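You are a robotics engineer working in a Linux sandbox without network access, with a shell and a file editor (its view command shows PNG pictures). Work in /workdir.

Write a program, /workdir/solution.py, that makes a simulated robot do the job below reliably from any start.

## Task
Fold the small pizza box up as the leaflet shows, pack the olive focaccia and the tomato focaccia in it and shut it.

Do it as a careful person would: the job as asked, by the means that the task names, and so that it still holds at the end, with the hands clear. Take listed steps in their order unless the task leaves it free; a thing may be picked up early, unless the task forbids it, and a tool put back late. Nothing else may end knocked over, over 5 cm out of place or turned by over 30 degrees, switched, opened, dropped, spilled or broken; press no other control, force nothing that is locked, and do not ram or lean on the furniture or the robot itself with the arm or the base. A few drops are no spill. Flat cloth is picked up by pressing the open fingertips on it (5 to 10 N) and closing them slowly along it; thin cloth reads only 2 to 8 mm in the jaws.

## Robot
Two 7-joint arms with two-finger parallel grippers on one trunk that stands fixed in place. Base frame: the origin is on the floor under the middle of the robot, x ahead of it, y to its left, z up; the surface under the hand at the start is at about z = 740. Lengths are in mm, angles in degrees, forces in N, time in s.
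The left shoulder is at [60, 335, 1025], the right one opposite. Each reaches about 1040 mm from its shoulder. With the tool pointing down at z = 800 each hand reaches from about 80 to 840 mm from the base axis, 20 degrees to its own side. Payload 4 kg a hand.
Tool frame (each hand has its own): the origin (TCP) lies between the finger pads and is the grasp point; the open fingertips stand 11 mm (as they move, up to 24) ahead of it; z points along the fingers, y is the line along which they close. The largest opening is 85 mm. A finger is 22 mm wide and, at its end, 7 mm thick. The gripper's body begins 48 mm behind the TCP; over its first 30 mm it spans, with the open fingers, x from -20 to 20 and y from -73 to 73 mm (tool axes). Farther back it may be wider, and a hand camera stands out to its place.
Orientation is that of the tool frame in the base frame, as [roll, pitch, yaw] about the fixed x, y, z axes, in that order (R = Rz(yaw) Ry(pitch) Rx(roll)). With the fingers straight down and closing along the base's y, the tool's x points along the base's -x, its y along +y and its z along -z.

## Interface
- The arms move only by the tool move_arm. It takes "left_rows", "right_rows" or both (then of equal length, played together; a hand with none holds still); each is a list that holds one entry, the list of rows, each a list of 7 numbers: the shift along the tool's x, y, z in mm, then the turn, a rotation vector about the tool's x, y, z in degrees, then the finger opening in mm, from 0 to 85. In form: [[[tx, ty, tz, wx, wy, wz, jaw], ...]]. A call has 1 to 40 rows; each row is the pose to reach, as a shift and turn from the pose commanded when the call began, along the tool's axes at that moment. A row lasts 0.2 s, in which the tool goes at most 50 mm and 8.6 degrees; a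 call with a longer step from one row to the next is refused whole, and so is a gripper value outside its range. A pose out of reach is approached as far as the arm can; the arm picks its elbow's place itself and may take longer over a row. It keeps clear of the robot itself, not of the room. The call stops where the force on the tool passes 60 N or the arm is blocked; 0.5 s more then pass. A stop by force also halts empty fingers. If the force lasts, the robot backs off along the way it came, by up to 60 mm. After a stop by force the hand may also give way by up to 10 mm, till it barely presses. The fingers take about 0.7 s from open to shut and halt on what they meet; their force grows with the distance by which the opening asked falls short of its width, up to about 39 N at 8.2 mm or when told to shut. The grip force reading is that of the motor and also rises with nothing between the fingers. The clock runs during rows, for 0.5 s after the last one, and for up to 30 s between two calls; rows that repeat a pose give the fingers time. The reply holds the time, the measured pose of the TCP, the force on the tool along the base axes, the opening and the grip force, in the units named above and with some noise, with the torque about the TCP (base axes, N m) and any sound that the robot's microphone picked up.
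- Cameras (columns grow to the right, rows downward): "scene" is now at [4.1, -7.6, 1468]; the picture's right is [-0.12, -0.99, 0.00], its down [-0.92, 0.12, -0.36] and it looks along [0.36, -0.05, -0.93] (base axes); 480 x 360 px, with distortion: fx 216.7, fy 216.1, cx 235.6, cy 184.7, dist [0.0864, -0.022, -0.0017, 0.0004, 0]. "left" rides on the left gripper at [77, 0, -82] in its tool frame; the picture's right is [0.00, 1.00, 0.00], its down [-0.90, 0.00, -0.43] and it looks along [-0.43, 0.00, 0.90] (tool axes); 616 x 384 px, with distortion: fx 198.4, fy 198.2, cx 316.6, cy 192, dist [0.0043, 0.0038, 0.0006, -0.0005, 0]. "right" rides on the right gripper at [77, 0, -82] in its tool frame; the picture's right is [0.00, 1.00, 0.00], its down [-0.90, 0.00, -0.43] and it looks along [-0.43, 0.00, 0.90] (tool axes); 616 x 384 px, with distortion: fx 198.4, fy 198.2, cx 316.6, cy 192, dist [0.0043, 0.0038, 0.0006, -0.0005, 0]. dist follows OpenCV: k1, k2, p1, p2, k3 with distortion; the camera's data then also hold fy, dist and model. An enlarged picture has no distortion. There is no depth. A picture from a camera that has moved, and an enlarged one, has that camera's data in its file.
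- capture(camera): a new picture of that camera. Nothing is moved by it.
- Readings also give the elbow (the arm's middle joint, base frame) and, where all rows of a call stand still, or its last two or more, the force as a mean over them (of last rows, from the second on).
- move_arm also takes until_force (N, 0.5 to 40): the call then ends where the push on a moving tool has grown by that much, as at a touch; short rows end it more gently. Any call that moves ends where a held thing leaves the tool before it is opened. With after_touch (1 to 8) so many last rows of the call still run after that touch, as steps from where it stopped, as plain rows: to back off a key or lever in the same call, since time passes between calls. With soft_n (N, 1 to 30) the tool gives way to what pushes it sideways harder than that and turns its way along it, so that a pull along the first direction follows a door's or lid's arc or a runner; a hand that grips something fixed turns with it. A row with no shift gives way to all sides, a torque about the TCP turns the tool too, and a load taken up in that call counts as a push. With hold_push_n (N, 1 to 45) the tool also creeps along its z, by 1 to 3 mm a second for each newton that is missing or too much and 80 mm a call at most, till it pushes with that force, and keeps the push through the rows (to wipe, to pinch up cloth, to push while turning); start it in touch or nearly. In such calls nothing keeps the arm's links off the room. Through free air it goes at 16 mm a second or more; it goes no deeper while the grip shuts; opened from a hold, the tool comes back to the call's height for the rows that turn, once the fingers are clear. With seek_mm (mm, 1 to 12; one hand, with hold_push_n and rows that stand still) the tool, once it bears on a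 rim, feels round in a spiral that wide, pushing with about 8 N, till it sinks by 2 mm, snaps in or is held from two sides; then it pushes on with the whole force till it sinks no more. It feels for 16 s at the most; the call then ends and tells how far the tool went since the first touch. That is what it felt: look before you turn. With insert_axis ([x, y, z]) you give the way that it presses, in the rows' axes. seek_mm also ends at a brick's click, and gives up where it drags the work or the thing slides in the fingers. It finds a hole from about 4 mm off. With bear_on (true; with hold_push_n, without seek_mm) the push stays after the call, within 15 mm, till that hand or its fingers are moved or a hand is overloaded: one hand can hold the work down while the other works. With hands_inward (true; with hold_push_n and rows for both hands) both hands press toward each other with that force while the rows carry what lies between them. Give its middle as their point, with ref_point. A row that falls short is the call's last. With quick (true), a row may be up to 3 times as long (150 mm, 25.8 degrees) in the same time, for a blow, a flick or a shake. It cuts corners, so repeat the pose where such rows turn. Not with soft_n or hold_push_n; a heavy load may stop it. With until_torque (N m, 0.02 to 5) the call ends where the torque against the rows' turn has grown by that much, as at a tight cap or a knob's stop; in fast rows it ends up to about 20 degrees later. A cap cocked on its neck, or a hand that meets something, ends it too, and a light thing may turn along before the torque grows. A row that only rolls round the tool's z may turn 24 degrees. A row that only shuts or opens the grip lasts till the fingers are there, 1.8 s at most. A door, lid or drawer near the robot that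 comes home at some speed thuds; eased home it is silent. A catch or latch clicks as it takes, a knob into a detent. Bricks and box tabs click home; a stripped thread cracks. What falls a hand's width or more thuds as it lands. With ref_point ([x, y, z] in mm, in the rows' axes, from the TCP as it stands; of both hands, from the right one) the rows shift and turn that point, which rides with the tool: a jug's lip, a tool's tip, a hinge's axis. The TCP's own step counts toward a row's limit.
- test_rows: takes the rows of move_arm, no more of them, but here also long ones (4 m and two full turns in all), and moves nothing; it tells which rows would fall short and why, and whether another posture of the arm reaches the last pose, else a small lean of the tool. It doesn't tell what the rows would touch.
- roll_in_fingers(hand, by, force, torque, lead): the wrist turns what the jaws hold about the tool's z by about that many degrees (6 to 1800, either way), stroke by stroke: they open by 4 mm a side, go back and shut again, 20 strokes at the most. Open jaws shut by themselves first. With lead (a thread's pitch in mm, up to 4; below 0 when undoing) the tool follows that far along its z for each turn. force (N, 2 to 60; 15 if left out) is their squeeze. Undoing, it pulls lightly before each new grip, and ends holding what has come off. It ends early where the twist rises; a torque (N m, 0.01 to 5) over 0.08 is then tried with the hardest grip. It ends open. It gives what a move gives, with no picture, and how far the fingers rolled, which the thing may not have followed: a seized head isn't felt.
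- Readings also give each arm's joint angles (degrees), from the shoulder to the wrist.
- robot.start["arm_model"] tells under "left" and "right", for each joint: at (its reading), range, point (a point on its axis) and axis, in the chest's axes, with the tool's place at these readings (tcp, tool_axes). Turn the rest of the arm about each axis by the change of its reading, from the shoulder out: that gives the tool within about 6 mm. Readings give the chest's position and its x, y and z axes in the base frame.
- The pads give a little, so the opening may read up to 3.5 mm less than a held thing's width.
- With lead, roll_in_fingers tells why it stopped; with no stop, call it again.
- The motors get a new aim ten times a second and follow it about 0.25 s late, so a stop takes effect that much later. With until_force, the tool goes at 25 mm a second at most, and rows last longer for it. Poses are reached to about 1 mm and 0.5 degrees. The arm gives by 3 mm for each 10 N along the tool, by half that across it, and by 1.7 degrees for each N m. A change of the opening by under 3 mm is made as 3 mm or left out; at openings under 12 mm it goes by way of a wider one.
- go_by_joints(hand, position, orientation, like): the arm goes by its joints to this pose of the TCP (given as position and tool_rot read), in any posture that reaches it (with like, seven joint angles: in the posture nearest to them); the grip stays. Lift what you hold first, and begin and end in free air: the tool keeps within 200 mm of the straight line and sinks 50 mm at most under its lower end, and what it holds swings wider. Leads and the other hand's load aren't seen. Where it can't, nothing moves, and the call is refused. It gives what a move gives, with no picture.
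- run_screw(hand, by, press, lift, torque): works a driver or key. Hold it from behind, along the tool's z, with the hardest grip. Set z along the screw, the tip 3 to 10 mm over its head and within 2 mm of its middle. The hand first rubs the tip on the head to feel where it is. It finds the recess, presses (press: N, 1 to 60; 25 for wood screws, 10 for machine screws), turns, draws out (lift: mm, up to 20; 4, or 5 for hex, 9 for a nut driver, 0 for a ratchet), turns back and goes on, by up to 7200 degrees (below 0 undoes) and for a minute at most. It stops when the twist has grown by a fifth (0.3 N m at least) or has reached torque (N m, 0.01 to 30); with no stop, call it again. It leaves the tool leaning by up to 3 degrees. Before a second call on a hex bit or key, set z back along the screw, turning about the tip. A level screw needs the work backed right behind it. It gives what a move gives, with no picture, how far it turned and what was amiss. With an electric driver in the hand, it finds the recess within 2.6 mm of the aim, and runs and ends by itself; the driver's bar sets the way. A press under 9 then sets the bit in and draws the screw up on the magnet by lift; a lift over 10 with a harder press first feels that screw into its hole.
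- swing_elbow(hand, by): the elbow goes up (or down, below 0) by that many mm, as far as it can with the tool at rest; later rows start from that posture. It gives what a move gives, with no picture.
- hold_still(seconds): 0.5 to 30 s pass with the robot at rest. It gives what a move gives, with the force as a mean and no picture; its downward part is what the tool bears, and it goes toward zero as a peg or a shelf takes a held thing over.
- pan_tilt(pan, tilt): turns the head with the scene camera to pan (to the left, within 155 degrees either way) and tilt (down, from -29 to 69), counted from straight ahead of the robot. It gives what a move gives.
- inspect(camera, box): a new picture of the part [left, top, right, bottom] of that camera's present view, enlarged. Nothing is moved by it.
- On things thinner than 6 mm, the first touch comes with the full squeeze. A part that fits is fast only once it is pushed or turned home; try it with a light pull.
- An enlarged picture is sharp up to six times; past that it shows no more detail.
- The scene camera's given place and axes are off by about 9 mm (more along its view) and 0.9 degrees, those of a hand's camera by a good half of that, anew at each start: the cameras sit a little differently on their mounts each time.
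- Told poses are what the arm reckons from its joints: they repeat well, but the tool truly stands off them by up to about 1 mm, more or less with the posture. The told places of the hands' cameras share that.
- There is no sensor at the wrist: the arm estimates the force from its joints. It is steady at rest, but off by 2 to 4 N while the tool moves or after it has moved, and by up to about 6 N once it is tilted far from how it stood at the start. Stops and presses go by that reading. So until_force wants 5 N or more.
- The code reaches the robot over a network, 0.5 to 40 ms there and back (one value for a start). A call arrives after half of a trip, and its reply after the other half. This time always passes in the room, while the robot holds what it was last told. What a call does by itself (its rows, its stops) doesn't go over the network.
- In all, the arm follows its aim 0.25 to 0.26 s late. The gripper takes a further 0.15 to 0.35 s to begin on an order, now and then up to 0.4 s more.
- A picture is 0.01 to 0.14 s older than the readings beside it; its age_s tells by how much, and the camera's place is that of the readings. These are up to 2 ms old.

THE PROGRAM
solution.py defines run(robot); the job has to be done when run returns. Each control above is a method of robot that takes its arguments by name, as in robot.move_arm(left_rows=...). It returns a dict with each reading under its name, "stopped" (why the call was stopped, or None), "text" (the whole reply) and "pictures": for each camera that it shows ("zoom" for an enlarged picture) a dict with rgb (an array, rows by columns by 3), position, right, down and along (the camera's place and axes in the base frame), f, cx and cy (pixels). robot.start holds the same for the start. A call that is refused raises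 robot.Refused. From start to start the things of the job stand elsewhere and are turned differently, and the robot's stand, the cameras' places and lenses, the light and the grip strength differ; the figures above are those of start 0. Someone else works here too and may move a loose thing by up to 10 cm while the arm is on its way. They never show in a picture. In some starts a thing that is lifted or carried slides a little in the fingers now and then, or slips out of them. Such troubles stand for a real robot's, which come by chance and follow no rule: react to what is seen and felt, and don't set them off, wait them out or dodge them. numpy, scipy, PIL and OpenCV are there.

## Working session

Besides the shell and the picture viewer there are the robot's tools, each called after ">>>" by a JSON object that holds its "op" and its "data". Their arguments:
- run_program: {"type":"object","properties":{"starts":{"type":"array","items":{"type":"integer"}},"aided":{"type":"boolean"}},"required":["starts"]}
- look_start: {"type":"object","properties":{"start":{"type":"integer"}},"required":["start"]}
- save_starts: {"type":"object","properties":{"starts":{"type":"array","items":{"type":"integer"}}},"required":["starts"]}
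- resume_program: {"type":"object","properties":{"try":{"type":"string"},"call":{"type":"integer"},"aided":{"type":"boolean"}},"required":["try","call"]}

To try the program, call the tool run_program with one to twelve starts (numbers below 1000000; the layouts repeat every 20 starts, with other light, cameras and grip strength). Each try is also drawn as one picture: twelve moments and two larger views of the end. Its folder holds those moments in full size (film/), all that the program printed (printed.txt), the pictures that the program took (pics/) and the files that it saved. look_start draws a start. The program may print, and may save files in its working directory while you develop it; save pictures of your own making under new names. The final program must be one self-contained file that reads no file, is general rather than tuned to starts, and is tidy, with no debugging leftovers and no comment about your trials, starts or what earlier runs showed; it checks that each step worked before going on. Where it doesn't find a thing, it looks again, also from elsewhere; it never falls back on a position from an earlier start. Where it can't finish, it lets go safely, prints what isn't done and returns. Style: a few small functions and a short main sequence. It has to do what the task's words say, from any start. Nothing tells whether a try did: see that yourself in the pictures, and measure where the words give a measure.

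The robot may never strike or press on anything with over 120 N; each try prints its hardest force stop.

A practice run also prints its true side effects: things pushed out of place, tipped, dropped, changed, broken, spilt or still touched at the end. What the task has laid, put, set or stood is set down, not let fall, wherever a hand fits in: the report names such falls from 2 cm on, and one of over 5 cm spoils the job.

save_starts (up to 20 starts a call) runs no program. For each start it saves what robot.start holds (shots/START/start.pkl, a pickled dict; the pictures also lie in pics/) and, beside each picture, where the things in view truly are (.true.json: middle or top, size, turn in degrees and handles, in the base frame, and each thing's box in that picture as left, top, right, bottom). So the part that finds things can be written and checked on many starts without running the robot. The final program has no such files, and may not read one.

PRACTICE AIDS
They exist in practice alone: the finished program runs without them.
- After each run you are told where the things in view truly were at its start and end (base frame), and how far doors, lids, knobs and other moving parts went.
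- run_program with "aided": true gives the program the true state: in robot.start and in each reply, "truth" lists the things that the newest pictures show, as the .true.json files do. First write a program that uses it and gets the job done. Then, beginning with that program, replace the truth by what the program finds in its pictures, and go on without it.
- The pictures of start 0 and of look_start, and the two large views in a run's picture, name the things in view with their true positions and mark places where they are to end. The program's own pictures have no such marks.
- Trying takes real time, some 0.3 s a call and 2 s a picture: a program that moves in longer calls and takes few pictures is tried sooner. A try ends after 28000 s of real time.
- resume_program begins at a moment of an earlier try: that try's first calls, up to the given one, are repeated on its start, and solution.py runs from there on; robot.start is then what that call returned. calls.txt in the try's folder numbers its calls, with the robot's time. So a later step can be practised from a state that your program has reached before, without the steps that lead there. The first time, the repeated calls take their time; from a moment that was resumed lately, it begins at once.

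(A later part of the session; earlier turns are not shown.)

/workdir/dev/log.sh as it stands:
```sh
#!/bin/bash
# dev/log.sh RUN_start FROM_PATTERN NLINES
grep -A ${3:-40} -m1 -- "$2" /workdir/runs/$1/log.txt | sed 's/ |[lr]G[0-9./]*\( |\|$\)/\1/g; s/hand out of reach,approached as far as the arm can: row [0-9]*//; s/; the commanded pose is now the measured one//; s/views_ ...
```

```bash
cd /workdir; dev/log.sh 047_start0 "## fold_front" 30 140 | sed -n '8,40p'; dev/log.sh 047_start16 "## fold_front" 34 140 | sed 's/ |lF[^|]*//' | sed -n '8,26p'; for s in 0 13 16 9 7 6; do grep -A14 "## fold_side" runs/047_start$s/log.txt | grep -oE "[LR]S=[0-9]+" | tr '\n' ' '; echo; done
```

```text
131 raise_front:808 FW=40 IW=89 LFE=75 LS=80 RS=80 WT=6 |lF[2,2,33] |rF[-14,-6,8]
132 raise_front:808 FW=88 IW=82 LFE=89 LS=78 RFE=89 RS=78 WT=3 |lF[2,2,34] |rF[-4,-1,2]
133 double_front:820 FW=87 IW=81 |lF[2,2,34] |rF[-3,-1,-1]
134 double_front:820 FW=84 IW=91 LFE=88 RFE=88 WT=4 |lF[2,2,34] |rF[0,0,5]
135 double_front:820 FW=87 IW=110 LFE=89 LS=83 RFE=89 RS=83 box=(436,138,741,-82) WT=6 |lF[0,0,3] TEXT stopped in row 3 (right hand): the he
136 double_front:820 FW=88 IW=116 LS=84 RS=84 E[19,37] |lF[2,2,36] |rF[4,0,3]
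137 double_front:820 FW=90 IW=128 LFE=90 LS=86 RFE=90 RS=86 WT=12 E[19,45] |lF[2,2,36] |rF[1,0,5]
138 double_front:827 IW=127 LS=87 RS=87 box=(435,138,741,-82) WT=25 E[19,55] |lF[2,2,36] |rF[4,2,4]
139 double_front:827 box=(435,137,741,-82) WT=34 |lF[1,1,36] |rF[9,3,0]
140 double_front:827 FW=91 IW=125 box=(435,137,742,-82,1) WT=50 |lF[0,2,37] |rF[5,2,-1]
141 double_front:827 IW=122 LS=88 RS=88 box=(435,137,742,-82) WT=57 |lF[0,2,36] |rF[4,-1,-1]
142 double_front:827 box=(435,137,741,-82) WT=58 E[19,45] |lF[0,1,36] |rG9.1/29
143 double_front:827 FW=90 IW=121 WT=57 |lF[0,2,36] |rF[5,-2,-1]
144 double_front:827 WT=59 |lF[0,1,37] |rG9.1/28
145 lock_front:839 IW=120 |lF[0,1,37] |rF[-2,-3,10]
146 lock_front:840 box=(435,137,742,-82) |rG9.1/29 TEXT stopped in row 3 (left hand): the held thing left the tool
147 lock_front:840 box=(435,137,742,-83) |rF[-2,-2,7]
148 lock_front:841 box=(435,137,742,-82) WT=60 E[36,44] |rF[-2,-3,9]
149 press:287  |lF[0,-1,22] |rF[-1,-2,8]
150 press:290 IW=117 WT=63 |lF[2,-5,54] |rF[-1,-1,7]
151 press:290 IW=116 WT=64 |lF[1,0,29] |rF[-1,-2,8]
152 lock_front:843 IW=107 box=(435,138,742,-82) WT=70 |lF[1,0,28]
153 lock_front:844 FW=51 IW=82 LFE=85 LS=87 RFE=85 RS=87 box=(439,138,742,-83) WT=36 |lF[-1,-1,-3]
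154 look:623  E[61,57]
139 raise_front:808 FW=36 RFE=74 WT=83|rF[-4,0,1]
140 raise_front:808 FW=80 IW=5 LFE=107 LS=78 RFE=105 RS=79 WT=79|rF[-4,0,6]
141 double_front:820 LFE=92 LS=81 RFE=91 RS=82 WT=70|rF[-1,2,4]
142 double_front:820 FW=77 IW=10 LFE=90 LS=86 RFE=88 RS=86 WT=83|rF[0,0,7]
143 double_front:820 FW=78 IW=12 LFE=89 LS=90 RFE=89 RS=90 WT=94|rF[0,-1,14]
144 double_front:820 FW=79 IW=24 WT=88 E[13,51]|rF[2,-4,25]
145 double_front:827 FW=88 IW=56 LFE=90 RFE=90 WT=96 E[13,59]|rF[10,5,9]
146 double_front:827 FW=89 IW=62 WT=97|rF[12,4,8]
147 double_front:827 |rF[16,3,7]
148 double_front:827 FW=88 IW=57 WT=96|rF[15,3,9]
149 double_front:827 IW=52 box=(438,297,741,-100) E[13,50]|rF[14,2,10]
150 double_front:827 IW=48|rF[14,-2,14]
151 double_front:827 IW=53 WT=97|rF[11,-1,14]
152 double_front:827 FW=89 IW=62 E[13,60]|rF[7,1,8]
153 double_front:827 |rF[13,3,6]
154 double_front:827 IW=63|rF[16,3,6]
155 double_front:827 WT=96|rF[11,1,5]
156 double_front:827  E[13,49]|rF[10,3,7]
157 double_front:827 IW=62|rF[10,0,8]
LS=46 LS=19 LS=137 LS=150 LS=87 RS=46 RS=19 RS=136 RS=150 RS=149 RS=87 
LS=44 LS=18 LS=136 LS=146 LS=84 RS=43 RS=17 RS=136 RS=148 RS=147 RS=85 
LS=46 LS=20 LS=136 LS=145 LS=84 RS=40 RS=16 RS=135 RS=154 RS=150 RS=87 
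LS=47 LS=20 LS=136 LS=148 LS=146 LS=68 RS=45 RS=18 RS=136 RS=157 RS=156 RS=91 
LS=45 LS=19 LS=137 LS=147 LS=145 LS=84 RS=43 RS=18 RS=136 RS=153 RS=150 RS=87 
LS=47 LS=20 LS=136 LS=148 LS=147 LS=85 RS=46 RS=19 RS=136 RS=158 RS=157 RS=91 
```

```bash
cd /workdir; sed -n '/^14[3-9] /p;/^15[0-3] /p' runs/047_start16/log.txt | sed 's/ |lG[^|]*//' | cut -c1-130; echo; sed -n '/^18[4-9] /p;/^19[0-2] /p' runs/047_start16/log.txt | sed 's/ |l[FG][^|]*//g' | cut -c1-130; echo; dev/log.sh 047_start6 "## fold_front" 22 | head -0; grep -A22 "## fold_front" runs/047_start6/log.txt | grep double_front | sed 's/ |l[FG][^|]*//g' | cut -c1-110; grep -B1 -A1 "ridge\|press:290" runs/047_start{15,13,7}/log.txt | grep -E "WT=|click" | sed 's/ |[lr]G[^|T]*//g; s/runs.047_//; s/.log.txt//' | cut -c1-130
```

```text
143 double_front:820 FW=78 IW=12 LFE=89 LS=90 RFE=89 RS=90 WT=94 |lF[2,-2,34]|rF[0,-1,14] |rG36.5/3
144 double_front:820 FW=79 IW=24 WT=88 E[13,51] |lF[2,-2,34]|rF[2,-4,25] |rG36.5/6
145 double_front:827 FW=88 IW=56 LFE=90 RFE=90 WT=96 E[13,59] |lF[1,-2,35]|rF[10,5,9]
146 double_front:827 FW=89 IW=62 WT=97 |lF[1,-2,35]|rF[12,4,8] |rG34.5/8
147 double_front:827  |lF[1,-2,35]|rF[16,3,7] |rG34.5/8
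148 double_front:827 FW=88 IW=57 WT=96 |lF[1,-2,35]|rF[15,3,9] |rG34.5/8
149 double_front:827 IW=52 box=(438,297,741,-100) E[13,50] |lF[1,-2,36]|rF[14,2,10] |rG34.5/8
150 double_front:827 IW=48 |lF[1,-2,36]|rF[14,-2,14] |rG34.5/8
151 double_front:827 IW=53 WT=97 |lF[1,-2,36]|rF[11,-1,14] |rG34.5/8
152 double_front:827 FW=89 IW=62 E[13,60] |lF[1,-2,36]|rF[7,1,8] |rG38.3/4
153 double_front:827  |lF[1,-2,36]|rF[13,3,6] |rG38.0/3

184 double_front:820 FW=88 IW=56 RS=90 WT=87 E[11,57]|lG53.6/11 |rF[3,0,2] |rG32.5/2
185 double_front:827 FW=89 IW=63 LFE=90 LS=90 RFE=90 WT=96 E[11,66]|lG53.6/11 |rF[3,0,5] |rG33.6/3
186 double_front:827 FW=90 IW=88 LS=89 box=(437,297,741,-100) WT=78|lG53.9/11 |rF[6,0,3] |rG27.3/14
187 double_front:827 IW=102|lG53.9/11 |rF[4,-1,6] |rG16.8/14
188 double_front:827 IW=101 WT=79|lG53.6/11 |rF[2,-1,3] |rG11.9/23
189 double_front:827 IW=100 WT=80 E[11,56]|lG53.9/12 |rF[3,0,5] |rG9.3/18 TEXT heard: click,click
190 double_front:827 IW=99|lG53.9/11 |rF[4,-3,5] |rG11.6/23
191 double_front:827 WT=82|lG53.6/12 |rF[2,-1,5] |rG9.3/18
192 lock_front:839 |lG53.6/12 |rF[1,-5,13] |rG9.6/18

142 double_front:820 FW=87 LFE=100 LS=80 RFE=94 WT=62|lG53.2/13
143 double_front:820 FW=82 IW=14 LFE=92 LS=87 RFE=89 RS=87 WT=84|lG53.2/12
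144 double_front:820 IW=23 LFE=89 LS=90 RS=90 WT=89|rF[-1,0,3] |rG34.8/4 TEXT stopped in row 3 (right hand): t
145 double_front:820 FW=83 IW=29 WT=86|lG52.8/14 |rF[0,-3,9] |rG34.5/2
146 double_front:820 FW=88 IW=42 LFE=90 RFE=90 WT=97 E[13,48]|lG52.8/14 |rF[2,-1,3]
147 double_front:827 FW=89 IW=61 E[13,57]|lG52.8/14 |rF[0,-1,8] |rG34.1/6
148 double_front:827 FW=90 IW=95 LS=89 WT=74|lG52.8/15 |rF[4,-2,7] |rG24.4/14
149 double_front:827 IW=108 WT=72|lG52.8/14 |rF[2,-1,8] |rG16.4/27
150 double_front:827 IW=106 WT=74|lG52.8/15 |rF[0,-1,6] |rG12.0/33
151 double_front:827 WT=75 E[13,47]|lG52.8/14 |rF[1,0,5] |rG9.2/33
152 double_front:827 IW=105|lG52.8/15 |rF[2,-2,10] |rG10.8/35
153 double_front:827 IW=101 WT=79|lG52.8/14 |rF[0,-1,8] |rG9.2/34
start15:159 press:290 IW=102 LS=89 RS=89 WT=79 |lF[1,0,41] |rF[3,2,3]
start15:160 press:290 IW=100 WT=80 |lF[1,0,41] |rF[3,2,3]TEXT heard: click,click
start15-161 lock_front:843 IW=91 WT=89 |lF[2,0,40]
start13:174 press:290 IW=117 WT=63 |lF[0,2,48] |rF[-3,-4,6]
start13:175 press:290 IW=114 WT=65 |lF[1,1,36] |rF[-3,-4,7]
start13-176 lock_front:843 IW=96 LS=89 RS=89 WT=84 |lF[2,-1,32] TEXT heard: click,click
start7:149 press:290 IW=97 LS=89 RS=89 box=(440,225,743,-88,1) WT=84 |lF[8,-4,50] |rF[-2,-1,9]TEXT heard: click,click
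start7:150 press:290 IW=96 WT=85 |lF[6,-4,31] |rF[-2,-2,10]
start7-151 lock_front:843 BW=-2 IW=92 box=(440,226,744,-88,2) WT=89 |lF[5,-4,31]
```

```bash
cd /workdir && wc -l src/* && ls dev && ls runs | tail -20
```

```text
  126 src/a_geom.py
  164 src/b_arms.py
  209 src/c_vision.py
  101 src/d_plan.py
  118 src/e_job.py
  180 src/f_fold.py
  218 src/g_pack.py
 1116 total
build.sh
e1.py
e10.py
e11.py
e12.py
e13.py
e2.py
e3.py
e4.py
e5.py
e6.py
e7.py
e8.py
e9.py
ed.py
hooks.py
kin.py
lay.py
lib.py
lid.py
lid_040.py
lid_old.py
log.sh
m1.py
m2.py
m3.py
m4.py
m5.py
m6.py
mk.sh
mont.py
off.py
p.sh
steps.py
t1.py
t2.py
t3.py
vis.py
x1.py
043_start18
043_start3
043_start8
043_start9
044_start8
045_start0
045_start13
045_start15
045_start16
045_start3
045_start7
045_start9
046_start15
047_start0
047_start13
047_start15
047_start16
047_start6
047_start7
047_start9
```

```bash
cd /workdir && cat src/a_geom* src/b_arms*
```

```text
"""Fold the small pizza box, pack the two focaccias in it and shut it.

Box frame: origin on the table under the middle of the base, X toward the right side, Y toward the lid.
A waypoint is a pair (tool pose, finger opening).
Folded card springs back by about half, so panels that must stand alone are creased well past square.
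"""
import contextlib
import re

import cv2
import numpy as np
from scipy import ndimage
from scipy.optimize import least_squares
from scipy.spatial.transform import Rotation
from scipy.stats import siegelslopes

TABLE = 740.
CARD = 3.
FOCACCIA_HEIGHT = 19.
HANDS = ('left', 'right')
SIDE = {-1: 'left', 1: 'right'}
OTHER = {'left': 'right', 'right': 'left'}
SHOULDER = {'left': np.array([60., 335., 1025.]), 'right': np.array([60., -335., 1025.])}
BASE = np.eye(4)


class Snag(Exception):
    """A step did not go as planned."""


# ---------------------------------------------------------------- geometry

def sin(degrees):
    return np.sin(np.radians(degrees))


def cos(degrees):
    return np.cos(np.radians(degrees))


def unit(vector):
    return np.asarray(vector, float) / np.linalg.norm(vector)


def spin(axis, degrees):
    return Rotation.from_rotvec(unit(axis) * np.radians(degrees)).as_matrix()


def pose(position, rotation=np.eye(3)):
    matrix = np.eye(4)
    matrix[:3, :3], matrix[:3, 3] = rotation, position
    return matrix


def planar(x, y, yaw, z=0.):
    return pose([x, y, z], spin([0, 0, 1], yaw))


def place_of(frame):
    """The x, y and yaw of a frame that lies flat."""
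    return np.array([*frame[:2, 3], np.degrees(np.arctan2(frame[1, 0], frame[0, 0]))])


def change_to(frame, place):
    """The shift and the shortest turn that bring a flat frame to a place."""
    change = place - place_of(frame)
    return np.array([*change[:2], (change[2] + 180) % 360 - 180])


def apply(frame, points):
    return np.asarray(points, float) @ frame[:3, :3].T + frame[:3, 3]


def carried(places, points):
    """Where the points of a thing lie, for each of an array of its places (x, y, yaw) on the table."""
    x, y, yaw = np.moveaxis(places[..., None, :], -1, 0)
    u, v, z = np.transpose(points)[:3]
    return np.stack([x + u * cos(yaw) - v * sin(yaw), y + u * sin(yaw) + v * cos(yaw), TABLE + z + 0 * x], -1)


def grid(*axes):
    return np.stack(np.meshgrid(*axes), -1).reshape(-1, len(axes))


def mirrored(half):
    return half + [(-x, y) for x, y in reversed(half)]


# Panel: (parent, point of the hinge, direction away from the hinge, outline), as the blank lies flat.
PANELS = {
    'base': (None, (0, 0), (1, 0), mirrored([(89, -81), (89, 82)])),
    'front wall': ('base', (0, -81), (0, -1), mirrored([(90.5, -81), (90.5, -130)])),
    'wall top': ('front wall', (0, -130), (0, -1), mirrored([(87, -130), (87, -137)])),
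    'inner wall': ('wall top', (0, -137), (0, -1), mirrored([(87, -137), (83.5, -185), (66, -188)])),
    'back wall': ('base', (0, 82), (0, 1), mirrored([(90.5, 82), (90.5, 131)])),
    'lid': ('back wall', (0, 131), (0, 1), mirrored([(84.5, 131), (84.5, 284)])),
    'lid flap': ('lid', (0, 284), (0, 1), mirrored([(79.5, 284), (67.5, 324.5)])),
}
PANELS.update({
    f'{side} {name}': (parent.format(side), (s * hinge[0], hinge[1]), (s * away[0], away[1]),
                       [(s * x, y) for x, y in outline])
    for s, side in SIDE.items() for name, parent, hinge, away, outline in (
        ('side', 'base', (89, 0), (1, 0), [(89, -78), (138.5, -78), (138.5, 78.5), (89, 78.5)]),
        ('front ear', '{} side', (0, -78), (0, -1),
         [(92, -78), (136.5, -78), (136.5, -118), (127.5, -137.5), (92, -137.5)]),
        ('back ear', '{} side', (0, 78.5), (0, 1),
         [(92.5, 78.5), (136, 78.5), (136, 114), (126, 134.5), (92.5, 134.5)]),
        ('lid wing', 'lid', (84.5, 0), (1, 0),
         [(84.5, 137), (91, 138), (98.5, 142), (109.5, 153), (117.5, 165), (125.3, 182), (125.3, 261), (84.5, 277)]))})


def slabs(box, folds):
    """The corners of both faces of every panel, for a box frame and the angles of its creases."""
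    frames, corners = {None: box}, []
    for name, (parent, hinge, away, outline) in PANELS.items():
        pivot = np.array([*hinge, CARD / 2])
        frames[name] = frames[parent] @ pose(pivot, spin([away[1], -away[0], 0], folds.get(name, 0))) @ pose(-pivot)
        corners.append(apply(frames[name], [[(x, y, z) for x, y in outline] for z in (0, CARD)]))
    return corners


def lid_point(wall, lid, along, inward=0.):
    """A point of the lid in the box frame, for the angles of the back wall and the lid."""
    slope = wall + lid
    return np.array([0, 82 + 49 * cos(wall) + along * cos(slope) - inward * sin(slope),
                     CARD / 2 + 49 * sin(wall) + along * sin(slope) + inward * cos(slope)])


# ---------------------------------------------------------------- moving

DOWN = np.diag([1., -1., -1.])
# The camera's bearing is kept within a full turn from this one, so that the wrist never winds past its stop.
LEAST_BEARING = {'left': -220., 'right': -140.}
CLEAR_HEIGHT = TABLE + 140


def lean(toward, degrees, camera):
    """A tool rotation: fingers down, the wrist leaning toward one (x, y) direction, the camera toward another."""
    z = -unit([*toward, 0]) * sin(degrees) - [0, 0, cos(degrees)]
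    x = unit([*camera, 0] - z * (z[:2] @ camera))
    return np.column_stack([x, np.cross(z, x), z])


def tip(jaw):
    """How far the fingertips stand ahead of the TCP."""
    return np.sqrt(57 ** 2 - (jaw / 2 - 5.5) ** 2) - 32.7


def tips_at(frame, rotation, jaw, point, offset=(0, 0)):
    """The waypoint that puts the middle of the fingertips, offset along the tool's x and y, at a point of a frame."""
    return frame @ pose(point - rotation @ [*offset, tip(jaw)], rotation), jaw


def pad_at(frame, rotation, jaw, point, toward):
    """The waypoint that puts the end of the pad that lies toward an (x, y) direction at a point of a frame."""
    return tips_at(frame, rotation, jaw, point, (0, np.sign(rotation[:2, 1] @ toward) * jaw / 2))


def shifted(waypoint, shift):
    return pose(shift) @ waypoint[0], waypoint[1]


def with_jaw(waypoint, jaw):
    return waypoint[0], jaw


def to_coordinates(hand, tool):
    """Position, tilt from straight down (a rotation vector) and the camera's bearing, in mm and degrees."""
    axis = np.cross([0, 0, -1], tool[:3, 2])
    tilt = axis / max(np.linalg.norm(axis), 1e-9) * np.degrees(np.arctan2(np.linalg.norm(axis), -tool[2, 2]))
    x, y, _ = Rotation.from_rotvec(-tilt, degrees=True).apply(tool[:3, 0].copy())
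    least = LEAST_BEARING[hand]
    return np.array([*tool[:3, 3], *tilt[:2], (np.degrees(np.arctan2(y, x)) - least) % 360 + least])


def from_coordinates(values):
    tilt = Rotation.from_rotvec([*values[3:5], 0], degrees=True).as_matrix()
    return pose(values[:3], tilt @ spin([0, 0, 1], values[5]) @ DOWN)


def step_between(start, end):
    """The shift and the turn that lead from one tool pose to another, in the axes of the first."""
    change = np.linalg.inv(start) @ end
    return change[:3, 3], Rotation.from_matrix(change[:3, :3]).as_rotvec(degrees=True)


class Arms:
    """Both arms, moved along waypoints."""

    def __init__(self, robot):
        self.robot, self.state = robot, robot.start
        self.goal = {hand: (self.tool(hand), min(85., self.opening(hand))) for hand in HANDS}

    def tool(self, hand):
        rotation = Rotation.from_euler('xyz', self.state[f'{hand}_tool_rot'], degrees=True)
        return pose(self.state[f'{hand}_position'], rotation.as_matrix())

    def force(self, hand):
        return np.array(self.state[f'{hand}_contact_force'])

    def opening(self, hand):
        return float(self.state[f'{hand}_opening'])

    def lifted(self, hand, height=CLEAR_HEIGHT):
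        return shifted(self.goal[hand], [0, 0, max(0, height - self.goal[hand][0][2, 3])])

    def wait(self, seconds):
        self.state = self.robot.hold_still(seconds=seconds)

    def unwind(self):
        """Turn the cameras ahead and the elbows outward: then the wrists can roll and the hands work side by side."""
        for s, hand in SIDE.items():
            self.state = self.robot.go_by_joints(hand=hand, position=[430, -s * 230, 1080], orientation=[180, 0, 0],
                                                 like=[-25, 24, -68, 85, 22, 85, -43])
            self.goal[hand] = self.tool(hand), 85

    def spread(self):
        """Swing the elbows back out, with the hands where they are."""
        for hand in HANDS:
            with contextlib.suppress(self.robot.Refused):
                self.state = self.robot.go_by_joints(
                    hand=hand, position=self.state[f'{hand}_position'], orientation=self.state[f'{hand}_tool_rot'],
                    like=[-25, 55, -80, 85, 38, 66, self.state[f'{hand}_joint angles'][6]])
                self.goal[hand] = self.tool(hand), self.goal[hand][1]

    def divide(self, ways, step, turn):
        """Cut the waypoints of the hands into rows of at most step mm and turn degrees, played together."""
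        rows, last = [], dict(self.goal)
        for index in range(max(map(len, ways.values()))):
            ends = {hand: way[min(index, len(way) - 1)] for hand, way in ways.items()}
            spans = {hand: (to_coordinates(hand, last[hand][0]), to_coordinates(hand, ends[hand][0])) for hand in ways}
            count = int(np.ceil(max(max(np.linalg.norm((b - a)[:3]) / step, np.linalg.norm((b - a)[3:]) / turn, .1)
                                    for a, b in spans.values()) - 1e-6))
            rows += [{hand: (from_coordinates(a + (b - a) * k / count), ends[hand][1]) for hand, (a, b) in spans.items()}
                     for k in range(1, count + 1)]
            last = ends
        return rows

    def send(self, rows):
        """Play as many rows as fit into one call; returns their number."""
        steps = {hand: [] for hand in rows[0]}
        for row in rows[:40]:
            moves = {hand: step_between(self.goal[hand][0], tool) for hand, (tool, _) in row.items()}
            if max(np.linalg.norm(turn) for _, turn in moves.values()) > 160:
                break
            for hand, (shift, turn) in moves.items():
                steps[hand].append([float(value) for value in (*shift, *turn, row[hand][1])])
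        self.state = self.robot.move_arm(**{f'{hand}_rows': [rows] for hand, rows in steps.items()})
        count = min(map(len, steps.values()))
        self.goal.update(rows[count - 1])
        return count

    def go(self, ways, step=45., turn=8., carrying=False):
        """Move the hands along their waypoints; a stop or a pose out of reach is a snag."""
        rows = self.divide(ways, step, turn)
        while rows:
            count = self.send(rows)
            stop, short = self.state['stopped'], re.search(r'.*short by.*', self.state['text'])
            if not stop and not short:
                rows = rows[count:]
                continue
            meant = dict(self.goal)
            self.goal.update({hand: (self.tool(hand), meant[hand][1]) for hand in (HANDS if stop else ways)})
            if carrying or 'held thing left' not in (stop or ''):
                raise Snag(stop or short[0])
            # Card that only lay against both fingers also counts as held.
            rest = rows[int(re.search(r'row (\d+)', stop)[1]) - 1:]
            rows = self.divide({hand: [row.get(hand, meant[hand]) for row in rest] for hand in HANDS}, step, turn)

    def move(self, hand, way, **options):
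        self.go({hand: way}, **options)

    def let_go(self):
        """Open the hands a little and lift them; the one that presses hardest goes last, as the card may spring."""
        for hand in sorted(HANDS, key=lambda hand: self.force(hand)[2]):
            loose = self.tool(hand), min(85, self.opening(hand) + 12)
            with contextlib.suppress(Snag):
                self.move(hand, [loose] * 4 + [shifted(loose, [0, 0, 70])], step=15)

    def press(self, hand, hold, force, bias=(0, 0, 0)):
        """Press on the card at hold(height) with about that force, using the give of the arm."""
        def sunk(depth):
            to_shoulder = unit((SHOULDER[hand] - hold(5)[0][:3, 3]) * [1, 1, 0])
            return shifted(hold(5), to_shoulder * depth / 4 - [0, 0, depth])

        depth = 10
        self.move(hand, [hold(8), sunk(depth)], step=7)
        for _ in range(2):
            depth = np.clip(depth + (force - self.force(hand)[2]) / 1.8, 6, 32)
            self.move(hand, [shifted(sunk(depth), bias)], step=5)
```

```bash
cd /workdir && cat src/c_vision*
```

```text
# ---------------------------------------------------------------- seeing

CELL = 4.
MAP_CORNER, MAP_SHAPE = np.array([-100., -600.]), (330, 380)


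def map_points(z):
    """The base-frame points of the table map, at height z."""
    x, y = np.indices(MAP_SHAPE) * CELL + MAP_CORNER[:, None, None]
    return np.dstack([x, y, np.full_like(x, z)])


def fill(shape, polygons):
    """A mask of the convex hulls of point sets given as (column, row)."""
    mask = np.zeros(shape, np.uint8)
    for points in polygons:
        cv2.fillConvexPoly(mask, cv2.convexHull(np.int32(np.round(points.reshape(-1, 2) * 16))), 1, shift=4)
    return mask


def sample(image, pixels):
    return ndimage.map_coordinates(image, [pixels[..., 1], pixels[..., 0]], order=1)


class View:
    """A picture, with its colours measured against the white of the table."""

    def __init__(self, picture, mount=BASE):
        self.told = pose(picture['position'], np.column_stack([picture[k] for k in ('right', 'down', 'along')]))
        self.frame = self.told @ mount
        self.lens = np.array([[picture['f'], 0, picture['cx']], [0, picture.get('fy', picture['f']), picture['cy']],
                              [0, 0, 1]])
        rgb = cv2.undistort(np.asarray(picture['rgb']), self.lens, np.array(picture.get('dist', [0.] * 5)))
        rgb = cv2.GaussianBlur(rgb.astype(np.float32), (0, 0), .7) + 2
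        rgb /= np.median(rgb[rgb[..., 2] >= np.percentile(rgb[..., 2], 80)], axis=0)
        self.light = rgb[..., 0]
        self.brown = np.log(rgb[..., 0] / rgb[..., 2])
        self.red = np.log(rgb[..., 0] / rgb[..., 1])
        self.clear = ndimage.minimum_filter(self.light, 3) > .22
        # +1 on card, -1 on the bare table, 0 where a finger or something dark is in the way.
        self.card = np.clip(self.brown / .15 - 1.4, -1, 1) * self.clear

    def project(self, points, frame=None):
        seen = apply(np.linalg.inv(self.frame if frame is None else frame), points) @ self.lens.T
        return seen[..., :2] / np.maximum(seen[..., 2:], 1)

    def silhouette(self, corners):
        return fill(self.card.shape, [self.project(slab) for slab in corners])

    def shadow(self, points):
        """Where points appear on the table, in cells of the table map as (column, row)."""
        eye = self.frame[:3, 3]
        on_table = eye + (points - eye) * (eye[2] - TABLE) / (eye[2] - points[..., 2:])
        return ((on_table[..., :2] - MAP_CORNER) / CELL)[..., ::-1]

    def on_map(self, image, z=TABLE):
        return sample(image.astype(np.float32), self.project(map_points(z)))


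def search_box(views, box, folds, reach, turns):
    """The place within reach of box, turned by one of turns, where its silhouette covers the most card."""
    maps = [view.on_map(view.card * (view.brown < .62)) for view in views]
    shifts = np.hypot(*(np.indices(MAP_SHAPE) - np.array(MAP_SHAPE)[:, None, None] // 2)) * CELL
    found = []
    for turn in turns:
        corners, score = slabs(box @ planar(0, 0, turn), folds), 0
        for view, card in zip(views, maps):
            inside = fill(MAP_SHAPE, [view.shadow(slab) for slab in corners])
            pattern = 2. * inside - cv2.dilate(inside, np.ones((13, 13)))
            score = score + cv2.filter2D(card, -1, pattern, borderType=cv2.BORDER_CONSTANT)
        cell = np.unravel_index(np.argmax(np.where(shifts <= reach, score, -np.inf)), MAP_SHAPE)
        found.append((score[cell], turn, *((cell - np.array(MAP_SHAPE) // 2) * CELL)))
    _, turn, dx, dy = max(found)
    return pose([dx, dy, 0]) @ box @ planar(0, 0, turn)


def outline_points(view, corners, loose):
    """Points on the edges of the silhouette, with the outward direction in the picture at each.

    The loose panels, whose angles are not known well, and those that hang on them are left out.
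    """
    def firm(name):
        return name is None or (name not in loose and firm(PANELS[name][0]))

    points, normals = [], []
    for slab in (slab for name, slab in zip(PANELS, corners) if firm(name)):
        middle = view.project(slab.mean(axis=(0, 1)))
        for start, end in zip(slab.swapaxes(0, 1), np.roll(slab, -1, 1).swapaxes(0, 1)):
            count = int(np.linalg.norm(end[0] - start[0]) / 6)
            first, last = view.project([start[0], end[0]])
            normal = unit((last - first)[::-1] * [1, -1] + 1e-9)
            normal *= np.sign(normal @ (first - middle))
            face = np.argmax(view.project((start + end) / 2) @ normal)
            points += list(np.linspace(start[face], end[face], count + 2)[1:-1])
            normals += [normal] * count
    points, normals = np.array(points), np.array(normals)
    ahead = view.project(points)[:, None] + normals[:, None] * np.array([2.5, 4, 6])[:, None]
    free = sample(view.silhouette(corners), ahead).max(axis=1) == 0
    return points[free], normals[free]


def find_edges(view, corners, loose, reach):
    """Outline points, their normals and the pixels within reach where the card really ends."""
    points, normals = outline_points(view, corners, loose)
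    offsets = np.arange(-reach - 3, reach + 3.1, .5)
    lines = view.project(points)[:, None] + normals[:, None] * offsets[:, None]
    brown = sample(np.minimum(view.brown, .45), lines)
    drop = -ndimage.gaussian_filter1d(brown, 2, order=1)
    rows, peak = np.arange(len(points)), 6 + np.argmax(drop[:, 6:-6], axis=1)
    before, at, after = (drop[rows, peak + k] for k in (-1, 0, 1))
    exact = offsets[peak] + .25 * (before - after) / np.minimum(before - 2 * at + after, -1e-6)
    clear = sample(view.clear.astype(np.float32), lines)
    good = ((brown[rows, peak - 6] > .28) & (brown[rows, peak + 6] < .2) & (at >= np.maximum(before, after))
            & (clear[rows, peak - 6] * clear[rows, peak + 6] > .99))
    return points[good], normals[good], (view.project(points) + normals * exact[:, None])[good]


def nudge(values):
    return pose(values[:3], Rotation.from_rotvec(values[3:], degrees=True).as_matrix())


def fit_box(views, box, folds, loose=(), cameras=()):
    """Refine the box frame on its edges; returns it with the share of its outline that agrees.

    cameras lists groups of views taken by one camera, whose seat on its mount is then fitted as well.
    """
    for reach in (12, 6, 3):
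        edges = [find_edges(view, slabs(box, folds), loose, reach) for view in views]

        def frames(values):
            seats = {view: nudge(seat) for seat, group in zip(values[3:].reshape(-1, 6), cameras) for view in group}
            return [view.told @ seats[view] if view in seats else view.frame for view in views]

        def misses(values):
            moved = box @ planar(*values[:3]) @ np.linalg.inv(box)
            gaps = [np.sum((view.project(apply(moved, points), frame) - pixels) * normals, axis=1)
                    for view, frame, (points, normals, pixels) in zip(views, frames(values), edges)]
            return np.concatenate([*gaps, values[:3] / 100, (values[3:].reshape(-1, 2, 3) * [[.15], [1]]).ravel()])

        fit = least_squares(misses, np.zeros(3 + 6 * len(cameras)), loss='cauchy', f_scale=reach / 4)
        box = box @ planar(*fit.x[:3])
        for view, frame in zip(views, frames(fit.x)):
            view.frame = frame
    expected = sum(len(outline_points(view, slabs(box, folds), loose)[0]) for view in views)
    return box, np.sum(abs(fit.fun) < 1.5) / max(expected, 40)


def read_fold(views, box, folds, name, angles):
    """The one of angles at which the named crease makes the silhouette fit the pictures best."""
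    def score(angle):
        corners = slabs(box, {**folds, name: angle})
        return sum(np.sum(view.card * view.silhouette(corners)) for view in views) - abs(angle - folds.get(name, 0)) / 4
    return max(angles, key=score)


def patches(mask, smallest, largest):
    """The cells of each connected patch of a mask whose size lies between the limits."""
    labels, count = ndimage.label(mask)
    sizes = np.bincount(labels.ravel(), minlength=count + 1)
    return [labels == k for k in range(1, count + 1) if smallest <= sizes[k] <= largest]


def find_table_edge(view):
    """A frame on the near edge of the table, its x pointing onto the table."""
    white = view.on_map(view.clear & (view.brown < .2) & (view.light > .55)) > .5
    white = ndimage.binary_opening(white, np.ones((10, 1)))
    x, y = map_points(TABLE)[:, 0, 0], map_points(TABLE)[0, :, 1]
    first = x[np.argmax(white & (x > 150)[:, None], axis=0)]
    usable = (first > 160) & (first < 420) & (y > -450) & (y < 550)
    slope, offset = siegelslopes(first[usable], y[usable])
    return planar(offset, 0, -np.degrees(np.arctan(slope)), TABLE)


def depth_on_table(edge, points):
    return apply(np.linalg.inv(edge), points)[..., 0]


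# Spots on the leaflet, across from its middle and up from its lower edge: on the drawings, and between them.
DRAWN = [(-175, 62), (-140, 62), (-65, 55), (10, 55), (-28, 80), (-28, 30), (100, 28), (100, 72), (150, 28), (150, 72),
         (-165, 130), (-65, 130), (40, 145), (135, 145), (-165, 215), (-130, 240), (-65, 215), (70, 245)]
PLAIN = [(-100, 60), (45, 55), (74, 55), (178, 28), (178, 72), (-157, 5), (-28, 3), (125, 2), (-100, 125), (0, 125),
         (-60, 92), (10, 92), (125, 98), (-100, 205), (0, 205), (-180, 175)]


def find_leaflet(view, edge):
    """The frame at the middle of the lower edge of the leaflet, which leans back by 27 degrees, or None."""
    places = grid(np.arange(160, 600, 8) + edge[0, 3], np.arange(-700, 900, 8), np.arange(-123, -56, 3))
    ink = np.clip(view.brown, 0, .6) * ndimage.gaussian_filter(view.light > .15, 1, output=float)
    drawn, plain = (sample(ink, view.project(carried(places, [(u, w * sin(27), w * cos(27)) for u, w in spots]))).mean(-1)
                    for spots in (DRAWN, PLAIN))
    best = np.argmax(drawn - 1.5 * plain)
    return planar(*places[best], TABLE) if drawn[best] - 1.5 * plain[best] > .17 else None


def find_focaccias(view, top, around, reach):
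    """Frames (Y lengthwise) of the focaccias near a point whose tops lie at that height, the reddest last."""
    steps = np.arange(-reach, reach, 1.5)
    points = np.dstack(np.broadcast_arrays(around[0] + steps[:, None], around[1] + steps, top))
    brown, light, red = (sample(image, view.project(points)) for image in (view.brown, view.light, view.red))
    crust = ndimage.binary_opening(ndimage.binary_fill_holes((brown > .68) & (light > .38)), np.ones((7, 7)))
    found = []
    for patch in sorted(patches(crust, 1400, 3800), key=lambda patch: np.percentile(red[patch], 95)):
        middle, size, turn = cv2.minAreaRect(np.float32(points[patch][:, :2]))
        oblong = 36 < min(size) < 70 and 92 < max(size) < 135 and patch.sum() * 1.5 ** 2 > .8 * np.prod(size)
        if oblong and np.median(red[patch] / brown[patch].clip(.1)) > .28:
            found.append(planar(*middle, turn if size[0] < size[1] else turn + 90, top))
    return found
```

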